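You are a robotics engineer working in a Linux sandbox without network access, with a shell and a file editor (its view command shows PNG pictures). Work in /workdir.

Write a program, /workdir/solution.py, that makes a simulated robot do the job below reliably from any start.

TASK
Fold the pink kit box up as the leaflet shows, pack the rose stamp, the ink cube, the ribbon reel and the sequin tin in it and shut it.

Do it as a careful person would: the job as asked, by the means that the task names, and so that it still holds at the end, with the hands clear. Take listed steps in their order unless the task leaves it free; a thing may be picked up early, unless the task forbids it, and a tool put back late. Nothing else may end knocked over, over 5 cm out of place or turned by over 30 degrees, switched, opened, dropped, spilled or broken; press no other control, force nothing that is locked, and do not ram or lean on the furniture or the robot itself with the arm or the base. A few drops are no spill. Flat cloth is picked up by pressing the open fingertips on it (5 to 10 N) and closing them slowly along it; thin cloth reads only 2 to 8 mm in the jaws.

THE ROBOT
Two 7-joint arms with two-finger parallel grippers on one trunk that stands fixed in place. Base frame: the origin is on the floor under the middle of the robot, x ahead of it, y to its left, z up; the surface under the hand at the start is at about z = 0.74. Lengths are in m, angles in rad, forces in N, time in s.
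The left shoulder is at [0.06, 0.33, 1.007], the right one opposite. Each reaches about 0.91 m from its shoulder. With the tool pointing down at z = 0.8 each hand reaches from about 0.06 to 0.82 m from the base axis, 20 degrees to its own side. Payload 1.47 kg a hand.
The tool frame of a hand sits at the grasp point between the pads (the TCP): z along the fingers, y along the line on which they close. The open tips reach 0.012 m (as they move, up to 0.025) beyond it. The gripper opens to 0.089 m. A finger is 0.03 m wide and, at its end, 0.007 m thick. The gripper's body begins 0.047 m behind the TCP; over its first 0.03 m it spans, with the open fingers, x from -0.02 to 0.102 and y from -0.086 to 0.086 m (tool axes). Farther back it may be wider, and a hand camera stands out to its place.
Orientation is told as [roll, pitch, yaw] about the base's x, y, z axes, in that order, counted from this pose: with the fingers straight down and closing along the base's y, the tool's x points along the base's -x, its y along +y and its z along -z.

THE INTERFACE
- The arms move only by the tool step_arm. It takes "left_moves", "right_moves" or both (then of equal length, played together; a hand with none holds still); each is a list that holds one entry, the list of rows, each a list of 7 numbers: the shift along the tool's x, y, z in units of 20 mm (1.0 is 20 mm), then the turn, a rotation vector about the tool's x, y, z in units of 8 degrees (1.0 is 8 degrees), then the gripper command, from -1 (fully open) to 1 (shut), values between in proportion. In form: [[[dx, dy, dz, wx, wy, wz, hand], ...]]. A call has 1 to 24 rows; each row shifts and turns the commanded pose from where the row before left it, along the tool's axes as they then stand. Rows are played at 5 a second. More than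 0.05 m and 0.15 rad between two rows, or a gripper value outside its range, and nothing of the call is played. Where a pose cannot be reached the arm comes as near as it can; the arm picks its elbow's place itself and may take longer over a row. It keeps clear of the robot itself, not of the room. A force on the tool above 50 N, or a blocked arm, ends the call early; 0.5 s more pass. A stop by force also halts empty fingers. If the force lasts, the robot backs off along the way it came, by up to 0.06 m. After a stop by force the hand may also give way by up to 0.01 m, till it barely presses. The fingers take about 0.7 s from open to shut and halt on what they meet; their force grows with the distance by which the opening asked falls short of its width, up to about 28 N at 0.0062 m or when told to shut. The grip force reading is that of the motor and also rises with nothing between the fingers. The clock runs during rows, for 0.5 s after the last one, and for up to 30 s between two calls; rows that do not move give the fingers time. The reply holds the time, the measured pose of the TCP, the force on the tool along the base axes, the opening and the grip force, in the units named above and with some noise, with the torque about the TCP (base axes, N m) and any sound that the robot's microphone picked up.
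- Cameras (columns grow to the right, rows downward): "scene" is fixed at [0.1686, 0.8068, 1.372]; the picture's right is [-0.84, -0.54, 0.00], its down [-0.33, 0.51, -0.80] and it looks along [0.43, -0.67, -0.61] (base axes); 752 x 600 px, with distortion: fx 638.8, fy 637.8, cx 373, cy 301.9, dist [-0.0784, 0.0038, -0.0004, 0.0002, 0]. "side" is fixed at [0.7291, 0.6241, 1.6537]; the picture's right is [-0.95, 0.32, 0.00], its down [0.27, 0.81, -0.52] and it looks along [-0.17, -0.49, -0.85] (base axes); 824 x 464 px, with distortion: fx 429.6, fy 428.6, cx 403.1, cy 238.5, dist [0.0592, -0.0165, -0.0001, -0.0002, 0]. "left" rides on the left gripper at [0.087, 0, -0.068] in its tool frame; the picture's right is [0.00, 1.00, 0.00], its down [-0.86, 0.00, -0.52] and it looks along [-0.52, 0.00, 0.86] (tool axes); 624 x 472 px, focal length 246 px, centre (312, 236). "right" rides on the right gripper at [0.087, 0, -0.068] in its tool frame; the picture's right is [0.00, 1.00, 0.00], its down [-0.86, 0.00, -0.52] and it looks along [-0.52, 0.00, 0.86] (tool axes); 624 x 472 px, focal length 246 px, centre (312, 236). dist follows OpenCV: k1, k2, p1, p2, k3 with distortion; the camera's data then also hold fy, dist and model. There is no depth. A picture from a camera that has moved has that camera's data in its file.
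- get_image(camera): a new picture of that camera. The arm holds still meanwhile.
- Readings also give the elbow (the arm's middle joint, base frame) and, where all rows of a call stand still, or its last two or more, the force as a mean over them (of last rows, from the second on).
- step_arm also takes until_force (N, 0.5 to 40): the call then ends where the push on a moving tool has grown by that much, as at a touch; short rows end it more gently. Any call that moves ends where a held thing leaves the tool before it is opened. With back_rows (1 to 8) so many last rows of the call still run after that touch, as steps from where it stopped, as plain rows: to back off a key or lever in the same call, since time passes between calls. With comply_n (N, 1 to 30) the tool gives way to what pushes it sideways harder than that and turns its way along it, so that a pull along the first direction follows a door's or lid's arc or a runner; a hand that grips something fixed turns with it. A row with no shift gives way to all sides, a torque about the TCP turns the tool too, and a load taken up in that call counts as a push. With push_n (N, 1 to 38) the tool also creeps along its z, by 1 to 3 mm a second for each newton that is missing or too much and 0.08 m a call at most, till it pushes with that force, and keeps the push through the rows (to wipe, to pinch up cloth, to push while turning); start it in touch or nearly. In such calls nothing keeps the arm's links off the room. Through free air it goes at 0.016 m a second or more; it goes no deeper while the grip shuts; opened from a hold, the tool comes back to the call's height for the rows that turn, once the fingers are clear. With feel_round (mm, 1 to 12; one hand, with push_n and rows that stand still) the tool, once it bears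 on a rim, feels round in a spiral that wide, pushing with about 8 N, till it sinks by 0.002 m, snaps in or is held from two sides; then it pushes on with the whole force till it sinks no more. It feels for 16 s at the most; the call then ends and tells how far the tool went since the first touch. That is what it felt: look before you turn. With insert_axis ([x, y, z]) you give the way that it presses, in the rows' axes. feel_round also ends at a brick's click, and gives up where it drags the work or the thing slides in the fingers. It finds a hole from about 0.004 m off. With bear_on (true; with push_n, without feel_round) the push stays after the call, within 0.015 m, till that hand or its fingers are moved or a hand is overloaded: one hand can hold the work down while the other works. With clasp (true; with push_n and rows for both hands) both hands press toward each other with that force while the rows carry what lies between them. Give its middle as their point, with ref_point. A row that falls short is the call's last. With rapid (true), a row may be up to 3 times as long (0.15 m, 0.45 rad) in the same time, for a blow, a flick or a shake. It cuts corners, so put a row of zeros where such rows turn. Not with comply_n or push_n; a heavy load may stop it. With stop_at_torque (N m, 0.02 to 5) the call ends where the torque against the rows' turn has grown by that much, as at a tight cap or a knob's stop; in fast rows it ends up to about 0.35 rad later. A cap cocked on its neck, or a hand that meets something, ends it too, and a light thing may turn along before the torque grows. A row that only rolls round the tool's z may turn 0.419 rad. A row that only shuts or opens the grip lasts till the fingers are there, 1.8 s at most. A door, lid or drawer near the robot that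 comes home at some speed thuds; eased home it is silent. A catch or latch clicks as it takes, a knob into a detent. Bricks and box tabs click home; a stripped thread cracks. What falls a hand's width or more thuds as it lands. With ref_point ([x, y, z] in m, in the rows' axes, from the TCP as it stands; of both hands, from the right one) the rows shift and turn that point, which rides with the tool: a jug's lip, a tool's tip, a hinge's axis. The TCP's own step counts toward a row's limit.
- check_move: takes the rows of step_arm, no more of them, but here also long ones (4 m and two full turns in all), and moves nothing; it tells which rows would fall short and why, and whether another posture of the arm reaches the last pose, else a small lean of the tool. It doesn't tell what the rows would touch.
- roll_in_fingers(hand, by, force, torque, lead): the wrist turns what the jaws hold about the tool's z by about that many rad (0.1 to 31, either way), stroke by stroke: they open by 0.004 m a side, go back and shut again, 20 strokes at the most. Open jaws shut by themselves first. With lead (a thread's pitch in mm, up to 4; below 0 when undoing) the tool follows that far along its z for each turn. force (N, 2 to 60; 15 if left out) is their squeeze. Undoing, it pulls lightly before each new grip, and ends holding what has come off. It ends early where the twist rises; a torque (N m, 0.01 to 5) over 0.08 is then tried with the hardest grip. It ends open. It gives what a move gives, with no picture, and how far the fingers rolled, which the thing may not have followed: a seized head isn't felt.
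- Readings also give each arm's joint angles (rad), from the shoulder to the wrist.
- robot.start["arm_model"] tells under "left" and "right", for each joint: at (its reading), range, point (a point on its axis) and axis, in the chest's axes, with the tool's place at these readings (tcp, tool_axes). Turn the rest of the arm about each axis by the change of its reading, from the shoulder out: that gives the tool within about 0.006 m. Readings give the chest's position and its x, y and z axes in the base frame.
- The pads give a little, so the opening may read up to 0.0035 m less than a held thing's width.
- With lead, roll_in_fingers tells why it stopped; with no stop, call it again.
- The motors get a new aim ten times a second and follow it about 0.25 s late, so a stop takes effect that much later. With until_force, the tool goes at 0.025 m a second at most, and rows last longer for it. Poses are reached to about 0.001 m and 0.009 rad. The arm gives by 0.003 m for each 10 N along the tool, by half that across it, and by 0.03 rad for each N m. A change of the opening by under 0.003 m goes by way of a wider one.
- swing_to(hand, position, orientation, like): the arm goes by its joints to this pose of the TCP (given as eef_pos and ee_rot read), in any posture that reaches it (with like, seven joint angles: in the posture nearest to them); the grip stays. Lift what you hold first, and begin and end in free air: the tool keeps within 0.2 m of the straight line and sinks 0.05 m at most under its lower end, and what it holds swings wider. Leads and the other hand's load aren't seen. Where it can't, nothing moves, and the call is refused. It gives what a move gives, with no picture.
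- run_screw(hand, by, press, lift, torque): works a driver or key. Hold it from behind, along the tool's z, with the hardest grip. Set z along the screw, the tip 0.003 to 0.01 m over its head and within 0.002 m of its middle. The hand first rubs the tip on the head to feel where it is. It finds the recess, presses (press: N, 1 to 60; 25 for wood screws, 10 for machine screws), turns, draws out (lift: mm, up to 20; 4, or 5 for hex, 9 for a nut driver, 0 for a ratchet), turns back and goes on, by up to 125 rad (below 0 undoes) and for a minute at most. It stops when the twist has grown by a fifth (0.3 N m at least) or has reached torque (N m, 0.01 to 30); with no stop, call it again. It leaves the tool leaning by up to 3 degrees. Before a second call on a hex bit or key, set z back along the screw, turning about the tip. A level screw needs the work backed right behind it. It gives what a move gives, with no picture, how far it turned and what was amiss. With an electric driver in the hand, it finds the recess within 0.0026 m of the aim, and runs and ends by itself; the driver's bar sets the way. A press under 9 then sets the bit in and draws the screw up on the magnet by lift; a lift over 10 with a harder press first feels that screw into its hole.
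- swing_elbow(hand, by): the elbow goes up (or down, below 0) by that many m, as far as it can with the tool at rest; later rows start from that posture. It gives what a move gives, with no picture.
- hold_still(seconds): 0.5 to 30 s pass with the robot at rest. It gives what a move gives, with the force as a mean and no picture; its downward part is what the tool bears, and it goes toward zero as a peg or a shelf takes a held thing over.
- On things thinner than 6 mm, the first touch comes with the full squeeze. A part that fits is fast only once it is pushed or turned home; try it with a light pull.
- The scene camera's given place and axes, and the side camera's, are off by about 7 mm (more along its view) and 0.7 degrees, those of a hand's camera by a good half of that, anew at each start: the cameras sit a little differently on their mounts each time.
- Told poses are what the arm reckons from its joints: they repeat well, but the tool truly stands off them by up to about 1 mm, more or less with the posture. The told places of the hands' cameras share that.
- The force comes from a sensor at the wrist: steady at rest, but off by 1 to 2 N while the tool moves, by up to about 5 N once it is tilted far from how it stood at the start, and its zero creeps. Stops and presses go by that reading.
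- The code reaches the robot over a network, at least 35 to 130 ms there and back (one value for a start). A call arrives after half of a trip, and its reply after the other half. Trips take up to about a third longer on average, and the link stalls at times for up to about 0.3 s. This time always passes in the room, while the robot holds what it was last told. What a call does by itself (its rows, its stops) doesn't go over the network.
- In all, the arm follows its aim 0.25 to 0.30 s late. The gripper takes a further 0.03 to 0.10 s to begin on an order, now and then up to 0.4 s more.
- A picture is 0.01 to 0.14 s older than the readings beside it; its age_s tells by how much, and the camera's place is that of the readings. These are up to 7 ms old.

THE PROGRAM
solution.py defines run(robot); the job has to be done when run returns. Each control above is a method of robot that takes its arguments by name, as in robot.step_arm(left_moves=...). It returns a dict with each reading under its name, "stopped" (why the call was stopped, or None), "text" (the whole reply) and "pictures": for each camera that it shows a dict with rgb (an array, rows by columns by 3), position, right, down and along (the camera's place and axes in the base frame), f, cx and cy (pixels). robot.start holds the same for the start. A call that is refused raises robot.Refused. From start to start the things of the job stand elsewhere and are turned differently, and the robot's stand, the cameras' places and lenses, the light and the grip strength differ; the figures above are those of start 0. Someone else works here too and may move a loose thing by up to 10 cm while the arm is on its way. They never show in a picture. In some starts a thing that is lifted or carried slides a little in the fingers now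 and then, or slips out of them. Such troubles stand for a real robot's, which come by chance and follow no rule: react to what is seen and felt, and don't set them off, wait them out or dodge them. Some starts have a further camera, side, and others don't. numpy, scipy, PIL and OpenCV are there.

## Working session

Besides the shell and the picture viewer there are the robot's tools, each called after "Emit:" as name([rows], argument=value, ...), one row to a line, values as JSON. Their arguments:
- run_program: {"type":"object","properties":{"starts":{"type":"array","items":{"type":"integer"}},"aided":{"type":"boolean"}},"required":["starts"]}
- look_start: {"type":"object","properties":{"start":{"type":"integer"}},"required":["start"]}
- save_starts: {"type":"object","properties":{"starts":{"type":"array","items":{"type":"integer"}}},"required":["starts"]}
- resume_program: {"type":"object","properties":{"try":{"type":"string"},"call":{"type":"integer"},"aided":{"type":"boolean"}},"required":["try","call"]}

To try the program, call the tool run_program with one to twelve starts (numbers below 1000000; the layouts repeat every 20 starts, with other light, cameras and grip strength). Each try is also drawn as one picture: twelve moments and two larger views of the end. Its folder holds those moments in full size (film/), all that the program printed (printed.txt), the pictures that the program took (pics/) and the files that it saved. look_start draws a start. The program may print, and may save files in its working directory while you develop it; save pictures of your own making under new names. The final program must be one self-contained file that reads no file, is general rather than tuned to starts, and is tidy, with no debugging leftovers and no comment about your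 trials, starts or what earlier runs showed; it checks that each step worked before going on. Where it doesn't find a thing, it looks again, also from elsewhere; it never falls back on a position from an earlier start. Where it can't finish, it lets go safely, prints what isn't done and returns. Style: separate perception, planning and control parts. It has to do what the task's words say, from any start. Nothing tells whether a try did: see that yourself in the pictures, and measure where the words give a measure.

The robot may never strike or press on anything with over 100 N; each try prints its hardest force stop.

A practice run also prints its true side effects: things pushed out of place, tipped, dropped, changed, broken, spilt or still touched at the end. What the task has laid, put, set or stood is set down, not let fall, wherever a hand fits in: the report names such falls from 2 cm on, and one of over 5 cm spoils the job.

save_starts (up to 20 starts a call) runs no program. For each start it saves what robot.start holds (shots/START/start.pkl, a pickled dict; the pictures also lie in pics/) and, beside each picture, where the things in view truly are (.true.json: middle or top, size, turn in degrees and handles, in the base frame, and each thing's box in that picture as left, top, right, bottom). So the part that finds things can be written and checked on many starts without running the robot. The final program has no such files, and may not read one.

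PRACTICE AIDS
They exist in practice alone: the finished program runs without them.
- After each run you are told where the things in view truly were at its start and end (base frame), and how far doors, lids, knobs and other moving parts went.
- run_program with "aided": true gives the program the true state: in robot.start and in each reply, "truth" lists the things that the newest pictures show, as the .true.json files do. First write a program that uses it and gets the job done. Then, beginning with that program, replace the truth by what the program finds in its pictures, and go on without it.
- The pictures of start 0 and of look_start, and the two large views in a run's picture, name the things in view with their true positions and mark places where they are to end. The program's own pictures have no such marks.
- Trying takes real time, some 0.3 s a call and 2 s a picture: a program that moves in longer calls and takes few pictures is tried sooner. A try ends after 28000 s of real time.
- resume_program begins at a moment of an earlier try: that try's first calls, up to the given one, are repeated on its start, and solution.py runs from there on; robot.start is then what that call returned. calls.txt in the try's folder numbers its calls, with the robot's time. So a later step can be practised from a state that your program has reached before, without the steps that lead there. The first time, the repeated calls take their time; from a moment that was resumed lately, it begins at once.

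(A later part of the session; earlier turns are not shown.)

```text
truly, at the end (base frame, m): pink kit box middle [0.498, -0.011, 0.741], turned 1.0 degrees; rose stamp middle [0.533, -0.041, 0.754], turned 1.0 degrees; pink kit box inside top [0.498, -0.01, 0.743], turned 1.0 degrees; ink cube middle [0.461, 0.026, 0.753], turned -180.0 degrees; ribbon reel middle [0.46, -0.038, 0.753], turned 52.0 degrees; sequin tin middle [0.531, 0.025, 0.754], turned -116.0 degrees; pink kit box wall top middle [0.5, -0.098, 0.793], turned to 86.2 degrees (shut 90.0, open 0.0); pink kit box front wall middle [0.5, -0.101, 0.767], turned to 89.4 degrees (shut 90.0, open 0.0); pink kit box lid flap middle [0.5, -0.09, 0.772], turned to 89.3 degrees (shut 90.0, open 0.0); pink kit box inner wall middle [0.5, -0.094, 0.768], turned to 93.0 degrees (shut 90.0, open 0.0); pink kit box left front ear middle [0.445, -0.098, 0.767], turned to 89.6 degrees (shut 90.0, open 0.0); pink kit box right front ear middle [0.555, -0.096, 0.767], turned to 89.6 degrees (shut 90.0, open 0.0); pink kit box back wall middle [0.496, 0.078, 0.767], turned to 89.2 degrees (shut 90.0, open 0.0); pink kit box right back ear middle [0.552, 0.075, 0.767], turned to 89.5 degrees (shut 90.0, open 0.0); pink kit box left back ear middle [0.441, 0.073, 0.767], turned to 89.5 degrees (shut 90.0, open 0.0); pink kit box lid middle [0.498, -0.006, 0.793], turned to 90.6 degrees (shut 90.0, open 0.0)
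truly, parts that move: pink kit box left back ear turns from 90 (shut) to 0 (open) degrees: 0 at the start, -21.5 to 159.3 on the way, 89.5 at the end; pink kit box left lid wing turns from 90 (shut) to 0 (open) degrees: 0 at the start, 0 to 152.3 on the way, 91 at the end; pink kit box left side turns from 90 (shut) to 0 (open) degrees: 0 at the start, 0 to 143.9 on the way, 89.2 at the end; pink kit box back wall turns from 90 (shut) to 0 (open) degrees: -0 at the start, -0.2 to 90.5 on the way, 89.2 at the end; pink kit box lid turns from 90 (shut) to 0 (open) degrees: 0 at the start, -0.6 to 90.6 on the way, 90.6 at the end; pink kit box left front ear turns from 90 (shut) to 0 (open) degrees: -0 at the start, -21.6 to 158.8 on the way, 89.6 at the end; pink kit box lid flap turns from 90 (shut) to 0 (open) degrees: 0 at the start, 0 to 118.1 on the way, 89.3 at the end; pink kit box inner wall turns from 90 (shut) to 0 (open) degrees: -0 at the start, -0 to 100.7 on the way, 93 at the end
Could not bring the blank to the table's edge: the box is not in sight
Could not pack the ribbon reel: stopped in row 2 (right hand): the arm was blocked (forearm on something outside); the commanded pose is now the measured one
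The box is folded, packed and shut.

start 215: the program ran to its end; ended at 1001 s after 562 calls; force stops 1, the hardest at 50 N; side effects: none; picture: runs/066_start215/film.png
truly, at the start (base frame, m): pink kit box middle [0.497, 0.007, 0.741], turned -17.0 degrees; rose stamp middle [0.668, -0.41, 0.751], turned 106.0 degrees; pink kit box inside top [0.498, 0.008, 0.743], turned -17.0 degrees; ink cube middle [0.62, 0.405, 0.75], turned -169.0 degrees; ribbon reel middle [0.455, -0.281, 0.75], turned 141.0 degrees; sequin tin middle [0.562, 0.425, 0.751], turned 178.0 degrees; pink kit box inner wall middle [0.448, -0.158, 0.741], turned to -0.0 degrees (shut 90.0, open 0.0); pink kit box left back ear middle [0.425, 0.148, 0.741], turned to 0.0 degrees (shut 90.0, open 0.0); pink kit box wall top middle [0.456, -0.131, 0.741], turned to -0.0 degrees (shut 90.0, open 0.0); pink kit box front wall middle [0.465, -0.103, 0.741], turned to -0.0 degrees (shut 90.0, open 0.0); pink kit box left lid wing middle [0.467, 0.253, 0.741], turned to 0.0 degrees (shut 90.0, open 0.0); pink kit box back wall middle [0.53, 0.117, 0.741], turned to -0.0 degrees (shut 90.0, open 0.0); pink kit box left front ear middle [0.36, -0.072, 0.741], turned to -0.0 degrees (shut 90.0, open 0.0); pink kit box left side middle [0.392, 0.038, 0.741], turned to 0.0 degrees (shut 90.0, open 0.0); pink kit box lid middle [0.561, 0.222, 0.741], turned to 0.0 degrees (shut 90.0, open 0.0); pink kit box right front ear middle [0.57, -0.135, 0.741], turned to -0.0 degrees (shut 90.0, open 0.0)
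truly, at the end (base frame, m): pink kit box middle [0.447, -0.016, 0.741], turned 0.0 degrees; rose stamp middle [0.48, -0.046, 0.754], turned 180.0 degrees; pink kit box inside top [0.447, -0.014, 0.743], turned 0.0 degrees; ink cube middle [0.406, 0.02, 0.753], turned -180.0 degrees; ribbon reel middle [0.409, -0.043, 0.753], turned 139.0 degrees; sequin tin middle [0.478, 0.016, 0.754], turned 177.0 degrees; pink kit box wall top middle [0.446, -0.102, 0.793], turned to 86.9 degrees (shut 90.0, open 0.0); pink kit box front wall middle [0.446, -0.105, 0.767], turned to 89.4 degrees (shut 90.0, open 0.0); pink kit box lid flap middle [0.446, -0.094, 0.772], turned to 89.1 degrees (shut 90.0, open 0.0); pink kit box inner wall middle [0.446, -0.098, 0.768], turned to 92.3 degrees (shut 90.0, open 0.0); pink kit box right front ear middle [0.501, -0.102, 0.767], turned to 89.6 degrees (shut 90.0, open 0.0); pink kit box left front ear middle [0.391, -0.101, 0.767], turned to 89.6 degrees (shut 90.0, open 0.0); pink kit box back wall middle [0.447, 0.074, 0.767], turned to 89.0 degrees (shut 90.0, open 0.0); pink kit box left back ear middle [0.392, 0.071, 0.767], turned to 89.5 degrees (shut 90.0, open 0.0); pink kit box right back ear middle [0.503, 0.07, 0.767], turned to 89.5 degrees (shut 90.0, open 0.0); pink kit box lid middle [0.447, -0.01, 0.793], turned to 90.8 degrees (shut 90.0, open 0.0)
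truly, parts that move: pink kit box inner wall turns from 90 (shut) to 0 (open) degrees: -0 at the start, -0 to 100.6 on the way, 92.3 at the end; pink kit box left back ear turns from 90 (shut) to 0 (open) degrees: 0 at the start, -27.9 to 158.9 on the way, 89.5 at the end; pink kit box wall top turns from 90 (shut) to 0 (open) degrees: -0 at the start, -0.8 to 97.4 on the way, 86.9 at the end; pink kit box front wall turns from 90 (shut) to 0 (open) degrees: -0 at the start, -0.1 to 90.9 on the way, 89.4 at the end; pink kit box left lid wing turns from 90 (shut) to 0 (open) degrees: 0 at the start, 0 to 152.4 on the way, 91.1 at the end; pink kit box back wall turns from 90 (shut) to 0 (open) degrees: -0 at the start, -0.2 to 90.5 on the way, 89 at the end; pink kit box left front ear turns from 90 (shut) to 0 (open) degrees: -0 at the start, -27.9 to 159.6 on the way, 89.6 at the end; pink kit box left side turns from 90 (shut) to 0 (open) degrees: 0 at the start, 0 to 146.6 on the way, 89.2 at the end
Could not raise the back wall: stopped in row 5 (right hand): the force on the tool passed its limit at 50 N (the readings are from after the stop); the commanded pose is now the measured one
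The box is folded, packed and shut.

start 216: the program ran to its end; ended at 974 s after 549 calls; force stops 0; side effects: none; picture: runs/066_start216/film.png
truly, at the start (base frame, m): pink kit box middle [0.523, -0.061, 0.741], turned -13.0 degrees; rose stamp middle [0.699, -0.32, 0.751], turned -107.0 degrees; pink kit box inside top [0.523, -0.059, 0.743], turned -13.0 degrees; ink cube middle [0.546, 0.396, 0.75], turned 174.0 degrees; ribbon reel middle [0.475, -0.37, 0.75], turned -87.0 degrees; sequin tin middle [0.473, 0.327, 0.751], turned -17.0 degrees; pink kit box right front ear middle [0.603, -0.198, 0.741], turned to -0.0 degrees (shut 90.0, open 0.0); pink kit box inner wall middle [0.483, -0.229, 0.741], turned to -0.0 degrees (shut 90.0, open 0.0); pink kit box wall top middle [0.49, -0.201, 0.741], turned to -0.0 degrees (shut 90.0, open 0.0); pink kit box front wall middle [0.496, -0.173, 0.741], turned to -0.0 degrees (shut 90.0, open 0.0); pink kit box right side middle [0.629, -0.086, 0.741], turned to 0.0 degrees (shut 90.0, open 0.0); pink kit box left back ear middle [0.442, 0.075, 0.741], turned to 0.0 degrees (shut 90.0, open 0.0); pink kit box left lid wing middle [0.477, 0.183, 0.741], turned to 0.0 degrees (shut 90.0, open 0.0); pink kit box left front ear middle [0.39, -0.148, 0.741], turned to -0.0 degrees (shut 90.0, open 0.0); pink kit box left side middle [0.416, -0.036, 0.741], turned to 0.0 degrees (shut 90.0, open 0.0); pink kit box back wall middle [0.549, 0.051, 0.741], turned to -0.0 degrees (shut 90.0, open 0.0)
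truly, at the end (base frame, m): pink kit box middle [0.444, -0.063, 0.741], turned 0.0 degrees; rose stamp middle [0.478, -0.093, 0.754], turned 180.0 degrees; pink kit box inside top [0.444, -0.061, 0.743], turned 0.0 degrees; ink cube middle [0.401, -0.026, 0.753], turned -90.0 degrees; ribbon reel middle [0.405, -0.09, 0.753], turned -87.0 degrees; sequin tin middle [0.482, -0.03, 0.754], turned -17.0 degrees; pink kit box wall top middle [0.444, -0.149, 0.793], turned to 84.6 degrees (shut 90.0, open 0.0); pink kit box front wall middle [0.444, -0.152, 0.767], turned to 89.5 degrees (shut 90.0, open 0.0); pink kit box lid flap middle [0.444, -0.142, 0.772], turned to 88.1 degrees (shut 90.0, open 0.0); pink kit box inner wall middle [0.444, -0.146, 0.768], turned to 95.2 degrees (shut 90.0, open 0.0); pink kit box right front ear middle [0.499, -0.149, 0.767], turned to 89.6 degrees (shut 90.0, open 0.0); pink kit box left front ear middle [0.389, -0.149, 0.767], turned to 89.6 degrees (shut 90.0, open 0.0); wild rose die middle [0.504, 0.543, 0.776], turned -65.0 degrees; pink kit box lid middle [0.444, -0.057, 0.793], turned to 91.2 degrees (shut 90.0, open 0.0); heart die middle [0.579, 0.545, 0.776], turned -117.0 degrees; pink kit box right lid wing middle [0.523, -0.061, 0.773], turned to 92.1 degrees (shut 90.0, open 0.0)
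truly, parts that move: pink kit box right front ear turns from 90 (shut) to 0 (open) degrees: -0 at the start, -27.9 to 157.3 on the way, 89.6 at the end; pink kit box inner wall turns from 90 (shut) to 0 (open) degrees: -0 at the start, -0 to 100.8 on the way, 95.2 at the end; pink kit box wall top turns from 90 (shut) to 0 (open) degrees: -0 at the start, -0.8 to 97.1 on the way, 84.6 at the end; pink kit box front wall turns from 90 (shut) to 0 (open) degrees: -0 at the start, -0.1 to 90.6 on the way, 89.5 at the end; pink kit box right side turns from 90 (shut) to 0 (open) degrees: 0 at the start, 0 to 146.7 on the way, 89.2 at the end; pink kit box left back ear turns from 90 (shut) to 0 (open) degrees: 0 at the start, -27.6 to 159.1 on the way, 89.5 at the end; pink kit box left lid wing turns from 90 (shut) to 0 (open) degrees: 0 at the start, 0 to 152.8 on the way, 91.3 at the end; pink kit box left front ear turns from 90 (shut) to 0 (open) degrees: -0 at the start, -27.6 to 159.6 on the way, 89.6 at the end
Could not pack the ink cube: stopped in row 8 (left hand): the held thing left the tool; the commanded pose is now the measured one
The box is folded, packed and shut.

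start 217: the program ran to its end; ended at 964 s after 509 calls; force stops 1, the hardest at 50 N; side effects: none; picture: runs/066_start217/film.png
truly, at the start (base frame, m): pink kit box middle [0.567, -0.015, 0.741], turned -174.0 degrees; rose stamp middle [0.541, -0.428, 0.751], turned 18.0 degrees; pink kit box inside top [0.568, -0.017, 0.743], turned -174.0 degrees; ink cube middle [0.54, 0.239, 0.75], turned 62.0 degrees; ribbon reel middle [0.455, -0.435, 0.75], turned -65.0 degrees; sequin tin middle [0.557, 0.35, 0.751], turned -29.0 degrees; pink kit box right lid wing middle [0.492, -0.252, 0.741], turned to 0.0 degrees (shut 90.0, open 0.0); pink kit box right back ear middle [0.47, -0.14, 0.741], turned to 0.0 degrees (shut 90.0, open 0.0); pink kit box right front ear middle [0.447, 0.088, 0.741], turned to -0.0 degrees (shut 90.0, open 0.0); pink kit box right side middle [0.458, -0.026, 0.741], turned to 0.0 degrees (shut 90.0, open 0.0); pink kit box lid middle [0.591, -0.238, 0.741], turned to 0.0 degrees (shut 90.0, open 0.0); pink kit box wall top middle [0.553, 0.128, 0.741], turned to -0.0 degrees (shut 90.0, open 0.0); pink kit box front wall middle [0.556, 0.099, 0.741], turned to -0.0 degrees (shut 90.0, open 0.0); pink kit box inner wall middle [0.55, 0.156, 0.741], turned to 0.0 degrees (shut 90.0, open 0.0); pink kit box back wall middle [0.579, -0.129, 0.741], turned to -0.0 degrees (shut 90.0, open 0.0); pink kit box lid flap middle [0.601, -0.342, 0.741], turned to 0.0 degrees (shut 90.0, open 0.0)
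truly, at the end (base frame, m): pink kit box middle [0.446, 0.015, 0.741], turned 178.0 degrees; rose stamp middle [0.48, 0.041, 0.754], turned -2.0 degrees; pink kit box inside top [0.446, 0.013, 0.743], turned 178.0 degrees; ink cube middle [0.405, -0.021, 0.753], turned -2.0 degrees; ribbon reel middle [0.41, 0.042, 0.753], turned -67.0 degrees; sequin tin middle [0.481, -0.02, 0.754], turned -30.0 degrees; pink kit box wall top middle [0.448, 0.101, 0.793], turned to 90.2 degrees (shut 90.0, open 0.0); pink kit box front wall middle [0.449, 0.104, 0.767], turned to 89.4 degrees (shut 90.0, open 0.0); wild rose die middle [0.504, 0.543, 0.776], turned -65.0 degrees; pink kit box inner wall middle [0.448, 0.097, 0.767], turned to 89.0 degrees (shut 90.0, open 0.0); pink kit box lid flap middle [0.448, 0.093, 0.772], turned to 87.7 degrees (shut 90.0, open 0.0); pink kit box right front ear middle [0.393, 0.102, 0.767], turned to 89.6 degrees (shut 90.0, open 0.0); pink kit box left front ear middle [0.503, 0.099, 0.767], turned to 89.6 degrees (shut 90.0, open 0.0); pink kit box back wall middle [0.443, -0.075, 0.767], turned to 87.9 degrees (shut 90.0, open 0.0); pink kit box left back ear middle [0.499, -0.073, 0.767], turned to 89.5 degrees (shut 90.0, open 0.0); heart die middle [0.579, 0.545, 0.776], turned -117.0 degrees
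truly, parts that move: pink kit box right lid wing turns from 90 (shut) to 0 (open) degrees: 0 at the start, 0 to 154.1 on the way, 92.1 at the end; pink kit box right back ear turns from 90 (shut) to 0 (open) degrees: 0 at the start, -27.9 to 157.9 on the way, 89.5 at the end; pink kit box right front ear turns from 90 (shut) to 0 (open) degrees: -0 at the start, -27.9 to 159.7 on the way, 89.6 at the end; pink kit box right side turns from 90 (shut) to 0 (open) degrees: 0 at the start, 0 to 146.7 on the way, 89.2 at the end; pink kit box lid turns from 90 (shut) to 0 (open) degrees: 0 at the start, -0.4 to 92.3 on the way, 92 at the end; pink kit box wall top turns from 90 (shut) to 0 (open) degrees: -0 at the start, -0.8 to 97.1 on the way, 90.2 at the end; pink kit box front wall turns from 90 (shut) to 0 (open) degrees: -0 at the start, -0.1 to 90.7 on the way, 89.4 at the end; pink kit box inner wall turns from 90 (shut) to 0 (open) degrees: 0 at the start, 0 to 100.7 on the way, 89 at the end
Could not raise the back wall: stopped in row 6 (left hand): the force on the tool passed its limit at 50 N (the readings are from after the stop); the commanded pose is now the measured one
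The box is folded, packed and shut.

start 218: the program ran to its end; ended at 1046 s after 583 calls; force stops 0; side effects: none; picture: runs/066_start218/film.png
truly, at the start (base frame, m): pink kit box middle [0.65, -0.005, 0.741], turned 23.0 degrees; rose stamp middle [0.516, -0.282, 0.751], turned 89.0 degrees; pink kit box inside top [0.649, -0.004, 0.743], turned 23.0 degrees; ink cube middle [0.536, 0.461, 0.75], turned 1.0 degrees; ribbon reel middle [0.665, -0.284, 0.75], turned 167.0 degrees; sequin tin middle [0.647, 0.465, 0.751], turned 98.0 degrees; pink kit box left lid wing middle [0.47, 0.166, 0.741], turned to 0.0 degrees (shut 90.0, open 0.0); pink kit box lid flap middle [0.522, 0.298, 0.741], turned to 0.0 degrees (shut 90.0, open 0.0); pink kit box lid middle [0.563, 0.201, 0.741], turned to 0.0 degrees (shut 90.0, open 0.0); pink kit box left back ear middle [0.504, 0.057, 0.741], turned to 0.0 degrees (shut 90.0, open 0.0); pink kit box left front ear middle [0.594, -0.154, 0.741], turned to -0.0 degrees (shut 90.0, open 0.0); pink kit box left side middle [0.549, -0.048, 0.741], turned to 0.0 degrees (shut 90.0, open 0.0); pink kit box back wall middle [0.605, 0.1, 0.741], turned to -0.0 degrees (shut 90.0, open 0.0); pink kit box right lid wing middle [0.653, 0.243, 0.741], turned to 0.0 degrees (shut 90.0, open 0.0); pink kit box front wall middle [0.694, -0.111, 0.741], turned to -0.0 degrees (shut 90.0, open 0.0); pink kit box wall top middle [0.706, -0.138, 0.741], turned to -0.0 degrees (shut 90.0, open 0.0)
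truly, at the end (base frame, m): pink kit box middle [0.546, -0.015, 0.741], turned 1.0 degrees; rose stamp middle [0.58, -0.043, 0.754], turned 1.0 degrees; pink kit box inside top [0.546, -0.013, 0.743], turned 1.0 degrees; ink cube middle [0.506, 0.02, 0.753], turned 1.0 degrees; sequin tin middle [0.583, 0.021, 0.754], turned 78.0 degrees; pink kit box wall top middle [0.547, -0.101, 0.793], turned to 88.0 degrees (shut 90.0, open 0.0); pink kit box front wall middle [0.547, -0.104, 0.767], turned to 89.4 degrees (shut 90.0, open 0.0); pink kit box lid flap middle [0.547, -0.094, 0.772], turned to 89.2 degrees (shut 90.0, open 0.0); pink kit box inner wall middle [0.547, -0.097, 0.768], turned to 91.2 degrees (shut 90.0, open 0.0); pink kit box right front ear middle [0.602, -0.1, 0.767], turned to 89.6 degrees (shut 90.0, open 0.0); pink kit box back wall middle [0.544, 0.074, 0.767], turned to 89.1 degrees (shut 90.0, open 0.0); pink kit box right back ear middle [0.6, 0.072, 0.767], turned to 89.5 degrees (shut 90.0, open 0.0); pink kit box left back ear middle [0.489, 0.07, 0.767], turned to 89.5 degrees (shut 90.0, open 0.0); pink kit box lid middle [0.546, -0.009, 0.793], turned to 90.7 degrees (shut 90.0, open 0.0); pink kit box left lid wing middle [0.466, -0.014, 0.773], turned to 88.4 degrees (shut 90.0, open 0.0); pink kit box right lid wing middle [0.625, -0.012, 0.773], turned to 91.1 degrees (shut 90.0, open 0.0)
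truly, parts that move: pink kit box left lid wing turns from 90 (shut) to 0 (open) degrees: 0 at the start, 0 to 148.2 on the way, 88.4 at the end; pink kit box lid flap turns from 90 (shut) to 0 (open) degrees: 0 at the start, 0 to 117.8 on the way, 89.2 at the end; pink kit box lid turns from 90 (shut) to 0 (open) degrees: 0 at the start, -0.4 to 90.7 on the way, 90.7 at the end; pink kit box left back ear turns from 90 (shut) to 0 (open) degrees: 0 at the start, -24.2 to 159.8 on the way, 89.5 at the end; pink kit box left front ear turns from 90 (shut) to 0 (open) degrees: -0 at the start, -24.2 to 158.5 on the way, 89.6 at the end; pink kit box left side turns from 90 (shut) to 0 (open) degrees: 0 at the start, 0 to 144.8 on the way, 89.2 at the end; pink kit box back wall turns from 90 (shut) to 0 (open) degrees: -0 at the start, -0.2 to 90.5 on the way, 89.1 at the end; pink kit box right lid wing turns from 90 (shut) to 0 (open) degrees: 0 at the start, 0 to 152.6 on the way, 91.1 at the end
Could not pack the sequin tin: stopped in row 14 (left hand): the held thing left the tool; the commanded pose is now the measured one
The box is folded, packed and shut.
```

View /workdir/runs/066_start200/film.png

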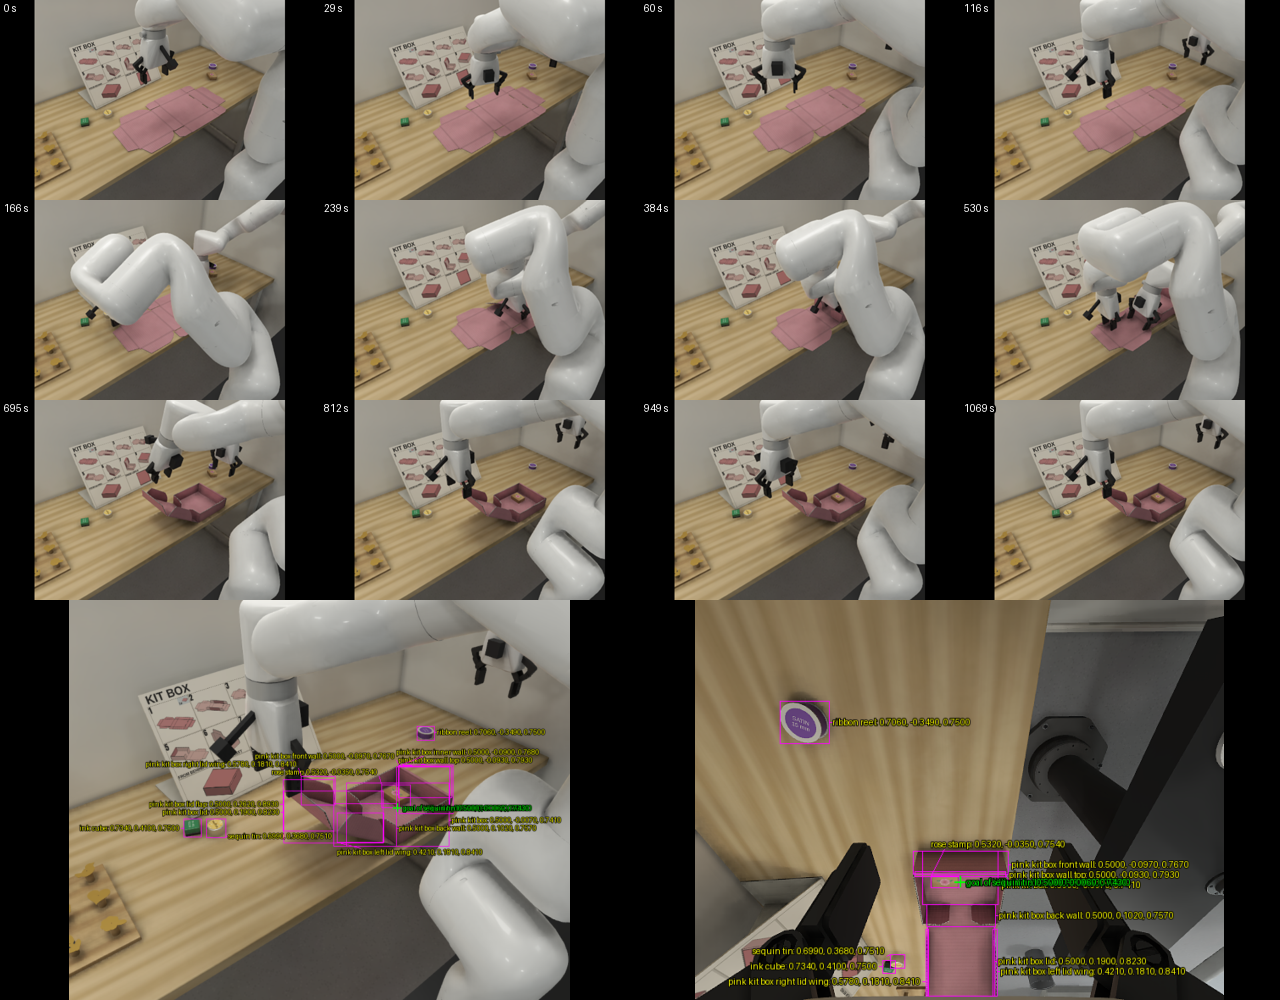

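```bash
cd /workdir; ls runs/066_start200 runs/066_start200/film; ls runs/066_start200/pics | grep png | tail -30 | tr '\n' ' '; for s in 214 215 217; do echo; echo $s; awk '{print $4}' runs/066_start$s/calls.txt | sort | uniq -c | tr '\n' ' '; grep -v "s step_arm$\|s get_image$\|s swing_to$\|s hold_still$" runs/066_start$s/calls.txt | head; done; cat mk.py
```

```text
runs/066_start200:
calls.txt
film
film.png
pics
printed.txt
solution.py

runs/066_start200/film:
00_0s.png
01_29s.png
02_60s.png
03_116s.png
04_166s.png
05_239s.png
06_384s.png
07_530s.png
08_695s.png
09_812s.png
10_949s.png
11_1069s.png
612_left.png 613_right.png 622_left.png 623_right.png 632_left.png 633_right.png 653_left.png 654_right.png 663_left.png 664_right.png 673_left.png 674_right.png 694_left.png 695_right.png 704_left.png 705_right.png 714_left.png 715_right.png 735_left.png 736_right.png 745_left.png 746_right.png 755_left.png 756_right.png 775_left.png 776_right.png 786_left.png 787_right.png 796_left.png 797_right.png 
214
    129 get_image       7 hold_still     686 step_arm      50 swing_to 
215
    114 get_image       7 hold_still     433 step_arm       8 swing_to 
217
    115 get_image       7 hold_still     381 step_arm       6 swing_to """mk.py final | mk.py [trust] [last=N] [from=RUN:STEP]"""
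import sys,glob,pickle,zlib,base64,subprocess
A=dict((a.split('=')+[1])[:2] for a in sys.argv[1:])
s=''.join(open(f).read() for f in sorted(glob.glob('/workdir/src/[a-e]*.py')))
if 'final' not in A:
    R=None
    if 'from' in A:
        L=[]
        for e in A['from'].split(','):
            run,i=e.split(':')
            for f in sorted(glob.glob(f'/workdir/runs/{run}*/log.pkl')):
                d=pickle.load(open(f,'rb'))[1].get(int(i))
                if d: L.append((int(i),d)); print(f.split('/')[-2],'resume at call',d['n'])
        R=base64.b64encode(zlib.compress(pickle.dumps(L)))
    s+=open('/workdir/src/z_dbg.py').read()+f"TRUST={'trust' in A}; LAST={A.get('last')}; RESUME={R!r}\n"
    if 'tries' in A: s=s.replace('TRIES = 8',f"TRIES = {A['tries']}")
    if 'add' in A: s+=open(A['add']).read()
open('/workdir/solution.py','w').write(s); exec(compile(s,'solution.py','exec'),{}); print(len(s.split('\n')),'lines'); subprocess.run('date')
```

```bash
cd /workdir && cp solution.py v/final_066.py && ./py mk.py tries=3 last=18
```

```text
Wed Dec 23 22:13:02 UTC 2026
1769 lines
```

Emit:
run_program(starts=[214,215,217], aided=true)

```text
start 214: the program ran to its end; ended at 418 s after 346 calls; force stops 0; side effects: none; picture: runs/067_start214/film.png
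truly, at the start (base frame, m): pink kit box middle [0.579, 0.024, 0.741], turned -20.0 degrees; rose stamp middle [0.666, -0.245, 0.751], turned 63.0 degrees; pink kit box inside top [0.58, 0.026, 0.743], turned -20.0 degrees; ink cube middle [0.687, 0.43, 0.75], turned -151.0 degrees; ribbon reel middle [0.505, -0.288, 0.75], turned 51.0 degrees; sequin tin middle [0.504, 0.466, 0.751], turned -116.0 degrees; pink kit box left back ear middle [0.516, 0.169, 0.741], turned to 0.0 degrees (shut 90.0, open 0.0); pink kit box left lid wing middle [0.564, 0.272, 0.741], turned to 0.0 degrees (shut 90.0, open 0.0); pink kit box left side middle [0.476, 0.062, 0.741], turned to 0.0 degrees (shut 90.0, open 0.0); pink kit box back wall middle [0.619, 0.132, 0.741], turned to -0.0 degrees (shut 90.0, open 0.0); pink kit box lid middle [0.657, 0.235, 0.741], turned to 0.0 degrees (shut 90.0, open 0.0); pink kit box left front ear middle [0.437, -0.046, 0.741], turned to -0.0 degrees (shut 90.0, open 0.0); pink kit box lid flap middle [0.693, 0.333, 0.741], turned to 0.0 degrees (shut 90.0, open 0.0); pink kit box inner wall middle [0.52, -0.137, 0.741], turned to -0.0 degrees (shut 90.0, open 0.0); pink kit box wall top middle [0.53, -0.111, 0.741], turned to -0.0 degrees (shut 90.0, open 0.0); pink kit box front wall middle [0.54, -0.084, 0.741], turned to -0.0 degrees (shut 90.0, open 0.0)
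truly, at the end (base frame, m): pink kit box middle [0.579, 0.024, 0.741], turned -20.0 degrees; rose stamp middle [0.676, -0.262, 0.751], turned 60.0 degrees; pink kit box inside top [0.58, 0.026, 0.743], turned -20.0 degrees; ink cube middle [0.687, 0.43, 0.75], turned -151.0 degrees; ribbon reel middle [0.501, -0.336, 0.75], turned 51.0 degrees; sequin tin middle [0.504, 0.466, 0.751], turned -116.0 degrees; pink kit box right front ear middle [0.643, -0.121, 0.741], turned to -0.0 degrees (shut 90.0, open 0.0); pink kit box lid flap middle [0.693, 0.333, 0.741], turned to 0.0 degrees (shut 90.0, open 0.0); pink kit box right lid wing middle [0.751, 0.204, 0.741], turned to -0.0 degrees (shut 90.0, open 0.0); pink kit box inner wall middle [0.52, -0.137, 0.742], turned to -0.0 degrees (shut 90.0, open 0.0); pink kit box wall top middle [0.53, -0.111, 0.742], turned to -0.0 degrees (shut 90.0, open 0.0); pink kit box front wall middle [0.54, -0.084, 0.742], turned to 0.0 degrees (shut 90.0, open 0.0); box leaflet middle [0.895, 0.168, 0.873], turned -92.0 degrees; pink kit box lid middle [0.657, 0.235, 0.741], turned to -0.0 degrees (shut 90.0, open 0.0); pink kit box right side middle [0.682, -0.014, 0.741], turned to 0.0 degrees (shut 90.0, open 0.0); pink kit box right back ear middle [0.722, 0.094, 0.742], turned to 0.0 degrees (shut 90.0, open 0.0)
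truly, parts that move: pink kit box left back ear turns from 90 (shut) to 0 (open) degrees: 0 at the start, 0 to 0 on the way, 0 at the end; pink kit box left lid wing turns from 90 (shut) to 0 (open) degrees: 0 at the start, 0 to 0 on the way, 0 at the end; pink kit box left side turns from 90 (shut) to 0 (open) degrees: 0 at the start, 0 to 0 on the way, 0 at the end; pink kit box back wall turns from 90 (shut) to 0 (open) degrees: -0 at the start, -0 to -0 on the way, 0 at the end; pink kit box lid turns from 90 (shut) to 0 (open) degrees: 0 at the start, 0 to 0 on the way, -0 at the end; pink kit box left front ear turns from 90 (shut) to 0 (open) degrees: -0 at the start, -0 to -0 on the way, 0 at the end; pink kit box lid flap turns from 90 (shut) to 0 (open) degrees: 0 at the start, 0 to 0 on the way, 0 at the end; pink kit box inner wall turns from 90 (shut) to 0 (open) degrees: -0 at the start, -0 to -0 on the way, -0 at the end
144 Could not bring the blank to the table's edge: the box is not in sight
266 Could not bring the blank to the table's edge: the box is not in sight
344 Could not bring the blank to the table's edge: the box is not in sight
346 GAVE UP bring the blank to the table's edge

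start 215: the program ran to its end; ended at 845 s after 476 calls; force stops 0; side effects: none; picture: runs/067_start215/film.png
truly, at the start (base frame, m): pink kit box middle [0.497, 0.007, 0.741], turned -17.0 degrees; rose stamp middle [0.668, -0.41, 0.751], turned 106.0 degrees; pink kit box inside top [0.498, 0.008, 0.743], turned -17.0 degrees; ink cube middle [0.62, 0.405, 0.75], turned -169.0 degrees; ribbon reel middle [0.455, -0.281, 0.75], turned 141.0 degrees; sequin tin middle [0.562, 0.425, 0.751], turned 178.0 degrees; pink kit box inner wall middle [0.448, -0.158, 0.741], turned to -0.0 degrees (shut 90.0, open 0.0); pink kit box left back ear middle [0.425, 0.148, 0.741], turned to 0.0 degrees (shut 90.0, open 0.0); pink kit box wall top middle [0.456, -0.131, 0.741], turned to -0.0 degrees (shut 90.0, open 0.0); pink kit box front wall middle [0.465, -0.103, 0.741], turned to -0.0 degrees (shut 90.0, open 0.0); pink kit box left lid wing middle [0.467, 0.253, 0.741], turned to 0.0 degrees (shut 90.0, open 0.0); pink kit box back wall middle [0.53, 0.117, 0.741], turned to -0.0 degrees (shut 90.0, open 0.0); pink kit box left front ear middle [0.36, -0.072, 0.741], turned to -0.0 degrees (shut 90.0, open 0.0); pink kit box left side middle [0.392, 0.038, 0.741], turned to 0.0 degrees (shut 90.0, open 0.0); pink kit box lid middle [0.561, 0.222, 0.741], turned to 0.0 degrees (shut 90.0, open 0.0); pink kit box right front ear middle [0.57, -0.135, 0.741], turned to -0.0 degrees (shut 90.0, open 0.0)
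truly, at the end (base frame, m): pink kit box middle [0.444, -0.013, 0.741], turned 0.0 degrees; rose stamp middle [0.476, -0.042, 0.754], turned 180.0 degrees; pink kit box inside top [0.444, -0.011, 0.743], turned 0.0 degrees; ink cube middle [0.397, 0.024, 0.753], turned 180.0 degrees; ribbon reel middle [0.406, -0.04, 0.753], turned 140.0 degrees; sequin tin middle [0.478, 0.021, 0.754], turned 174.0 degrees; pink kit box right back ear middle [0.5, 0.076, 0.768], turned to 84.4 degrees (shut 90.0, open 0.0); pink kit box right side middle [0.528, -0.013, 0.767], turned to 88.8 degrees (shut 90.0, open 0.0); pink kit box back wall middle [0.444, 0.097, 0.757], turned to 37.1 degrees (shut 90.0, open 0.0); pink kit box left back ear middle [0.388, 0.076, 0.768], turned to 84.4 degrees (shut 90.0, open 0.0); pink kit box wall top middle [0.444, -0.099, 0.793], turned to 81.4 degrees (shut 90.0, open 0.0); pink kit box inner wall middle [0.444, -0.095, 0.768], turned to 97.7 degrees (shut 90.0, open 0.0); pink kit box right front ear middle [0.499, -0.099, 0.768], turned to 89.6 degrees (shut 90.0, open 0.0); pink kit box left side middle [0.359, -0.012, 0.767], turned to 88.8 degrees (shut 90.0, open 0.0); pink kit box front wall middle [0.444, -0.102, 0.767], turned to 89.5 degrees (shut 90.0, open 0.0); pink kit box right lid wing middle [0.523, 0.175, 0.841], turned to 93.2 degrees (shut 90.0, open 0.0)
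truly, parts that move: pink kit box inner wall turns from 90 (shut) to 0 (open) degrees: -0 at the start, -0 to 100.5 on the way, 97.7 at the end; pink kit box left back ear turns from 90 (shut) to 0 (open) degrees: 0 at the start, -27.9 to 158.1 on the way, 84.4 at the end; pink kit box wall top turns from 90 (shut) to 0 (open) degrees: -0 at the start, -0.8 to 97.1 on the way, 81.4 at the end; pink kit box front wall turns from 90 (shut) to 0 (open) degrees: -0 at the start, -0.1 to 91 on the way, 89.5 at the end; pink kit box left lid wing turns from 90 (shut) to 0 (open) degrees: 0 at the start, 0 to 151.6 on the way, 90.6 at the end; pink kit box back wall turns from 90 (shut) to 0 (open) degrees: -0 at the start, -0.2 to 37.2 on the way, 37.1 at the end; pink kit box left front ear turns from 90 (shut) to 0 (open) degrees: -0 at the start, -27.9 to 159.2 on the way, 89.6 at the end; pink kit box left side turns from 90 (shut) to 0 (open) degrees: 0 at the start, 0 to 146.2 on the way, 88.8 at the end
476 DONE t 845

start 217: the program ran to its end; ended at 869 s after 462 calls; force stops 0; side effects: none; picture: runs/067_start217/film.png
truly, at the start (base frame, m): pink kit box middle [0.567, -0.015, 0.741], turned -174.0 degrees; rose stamp middle [0.541, -0.428, 0.751], turned 18.0 degrees; pink kit box inside top [0.568, -0.017, 0.743], turned -174.0 degrees; ink cube middle [0.54, 0.239, 0.75], turned 62.0 degrees; ribbon reel middle [0.455, -0.435, 0.75], turned -65.0 degrees; sequin tin middle [0.557, 0.35, 0.751], turned -29.0 degrees; pink kit box right lid wing middle [0.492, -0.252, 0.741], turned to 0.0 degrees (shut 90.0, open 0.0); pink kit box right back ear middle [0.47, -0.14, 0.741], turned to 0.0 degrees (shut 90.0, open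 0.0); pink kit box right front ear middle [0.447, 0.088, 0.741], turned to -0.0 degrees (shut 90.0, open 0.0); pink kit box right side middle [0.458, -0.026, 0.741], turned to 0.0 degrees (shut 90.0, open 0.0); pink kit box lid middle [0.591, -0.238, 0.741], turned to 0.0 degrees (shut 90.0, open 0.0); pink kit box wall top middle [0.553, 0.128, 0.741], turned to -0.0 degrees (shut 90.0, open 0.0); pink kit box front wall middle [0.556, 0.099, 0.741], turned to -0.0 degrees (shut 90.0, open 0.0); pink kit box inner wall middle [0.55, 0.156, 0.741], turned to 0.0 degrees (shut 90.0, open 0.0); pink kit box back wall middle [0.579, -0.129, 0.741], turned to -0.0 degrees (shut 90.0, open 0.0); pink kit box lid flap middle [0.601, -0.342, 0.741], turned to 0.0 degrees (shut 90.0, open 0.0)
truly, at the end (base frame, m): pink kit box middle [0.446, 0.011, 0.741], turned 180.0 degrees; rose stamp middle [0.476, 0.039, 0.754], turned 0.0 degrees; pink kit box inside top [0.446, 0.009, 0.743], turned 180.0 degrees; ink cube middle [0.405, -0.023, 0.753], turned 89.0 degrees; ribbon reel middle [0.408, 0.039, 0.753], turned -73.0 degrees; sequin tin middle [0.482, -0.021, 0.754], turned -28.0 degrees; pink kit box left side middle [0.53, 0.01, 0.767], turned to 89.0 degrees (shut 90.0, open 0.0); pink kit box left back ear middle [0.501, -0.078, 0.767], turned to 84.7 degrees (shut 90.0, open 0.0); pink kit box lid flap middle [0.445, -0.259, 0.893], turned to 40.5 degrees (shut 90.0, open 0.0); pink kit box back wall middle [0.445, -0.099, 0.757], turned to 36.8 degrees (shut 90.0, open 0.0); pink kit box right back ear middle [0.39, -0.077, 0.767], turned to 85.2 degrees (shut 90.0, open 0.0); pink kit box wall top middle [0.446, 0.097, 0.793], turned to 87.1 degrees (shut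 90.0, open 0.0); pink kit box left front ear middle [0.501, 0.096, 0.768], turned to 89.6 degrees (shut 90.0, open 0.0); pink kit box inner wall middle [0.446, 0.093, 0.768], turned to 92.0 degrees (shut 90.0, open 0.0); pink kit box right side middle [0.361, 0.011, 0.767], turned to 89.4 degrees (shut 90.0, open 0.0); pink kit box front wall middle [0.446, 0.1, 0.767], turned to 89.4 degrees (shut 90.0, open 0.0)
truly, parts that move: pink kit box right lid wing turns from 90 (shut) to 0 (open) degrees: 0 at the start, 0 to 156.7 on the way, 93.9 at the end; pink kit box right back ear turns from 90 (shut) to 0 (open) degrees: 0 at the start, -39.7 to 159.1 on the way, 85.2 at the end; pink kit box right front ear turns from 90 (shut) to 0 (open) degrees: -0 at the start, -39.8 to 158.6 on the way, 89.6 at the end; pink kit box right side turns from 90 (shut) to 0 (open) degrees: 0 at the start, 0 to 149.4 on the way, 89.4 at the end; pink kit box lid turns from 90 (shut) to 0 (open) degrees: 0 at the start, -0.4 to 8.4 on the way, -0.3 at the end; pink kit box wall top turns from 90 (shut) to 0 (open) degrees: -0 at the start, -0.8 to 97 on the way, 87.1 at the end; pink kit box front wall turns from 90 (shut) to 0 (open) degrees: -0 at the start, -0.1 to 90.6 on the way, 89.4 at the end; pink kit box inner wall turns from 90 (shut) to 0 (open) degrees: 0 at the start, 0 to 100.6 on the way, 92 at the end
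395 Could not pack the ribbon reel: the ribbon reel is not where it was
462 DONE t 869
```

```bash
cd /workdir && grep -n "FIT\|PRINT\|STEP\|stopped" runs/067_start214/log.txt | cut -c1-120 | head -60; ls runs/067_start214/pics | grep png | tr '\n' ' '; cat v/fitv.py
```

```text
1:STEP 0 find the box and the things call 0 t 0
6:FIT 76 574.9,22.4,-20.2 q0.60 err -4.1,-1.6,-0.2 
7:FIT 79 578.8,24.2,-20.3 q0.89 err -0.2,0.2,-0.3 
12:STEP 1 bring the blank to the table's edge call 79 t 84
25:FIT 93 578.8,24.4,-20.3 q0.77 err -0.2,0.4,-0.3 
79:FIT 144 579.0,24.7,-20.3 q0.67 err -0.0,0.7,-0.3 
80:FIT 144 637.3,168.6,-23.7 q0.27 err 58.3,144.6,-3.7 
81:PRINT 144 Could not bring the blank to the table's edge: the box is not in sight
134:FIT 202 578.7,24.8,-20.3 q0.92 err -0.3,0.8,-0.3 
145:FIT 210 578.9,24.3,-20.3 q0.80 err -0.1,0.3,-0.3 
194:FIT 256 578.8,24.3,-20.3 q0.73 err -0.2,0.3,-0.3 
207:FIT 266 578.4,23.9,-20.4 q0.60 err -0.6,-0.1,-0.4 
208:FIT 266 578.4,23.9,-20.4 q0.60 err -0.6,-0.1,-0.4 
209:PRINT 266 Could not bring the blank to the table's edge: the box is not in sight
263:FIT 325 578.8,24.7,-20.3 q0.95 err -0.2,0.7,-0.3 
273:FIT 332 578.9,24.6,-20.3 q0.82 err -0.1,0.6,-0.3 
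288:FIT 344 578.4,23.9,-20.4 q0.61 err -0.6,-0.1,-0.4 
289:FIT 344 578.4,23.8,-20.4 q0.61 err -0.6,-0.2,-0.4 
290:PRINT 344 Could not bring the blank to the table's edge: the box is not in sight
293:PRINT 346 GAVE UP bring the blank to the table's edge
000_left.png 000_right.png 000_scene.png 000_side.png 001_left.png 002_right.png 003_scene.png 012_left.png 013_right.png 029_left.png 030_right.png 046_left.png 047_right.png 056_left.png 057_right.png 071_left.png 072_right.png 089_left.png 090_right.png 110_left.png 111_right.png 131_right.png 141_right.png 151_right.png 168_left.png 169_right.png 202_left.png 203_right.png 216_left.png 217_right.png 231_left.png 232_right.png 240_left.png 241_right.png 261_right.png 271_right.png 290_left.png 291_right.png 301_left.png 302_right.png 338_left.png 339_right.png 352_left.png 353_right.png 363_left.png 364_right.png 371_left.png 372_right.png 383_left.png 384_right.png from P import *
def show(R,r,name='v/a.png',frame=None):
    V=R.views(r); S=R.scene(r); f,q,_=fit_box(V,frame or S.frame,S.shape,S.firm); ims=[]
    for v in V:
        im=u8(v.rgb)
        for names,highest in (([n for n in PANELS if n not in S.firm],2*CARD),(["floor",*S.firm],np.inf)):
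            p,px,nr,oc=visible_edges(v,f,S.shape,names,6)
            for a in px[~oc&(p[:,2]<highest)]: cv2.circle(im,tuple(int(round(x)) for x in a),2,(255,0,0),-1)
        p,fo,nr,n=match_outline(v,f,S.shape,S.firm,4)
        for a in fo: cv2.circle(im,tuple(int(round(x)) for x in a),1,(0,255,0),-1)
        print(len(fo),n); ims.append(im)
    cv2.imwrite(name,np.vstack([np.hstack(ims[i:i+2]) for i in range(0,len(ims),2)])); print(q)
if __name__=='__main__':
    R=Run(sys.argv[1]); show(R,R.at(int(sys.argv[2]),'track'))
```

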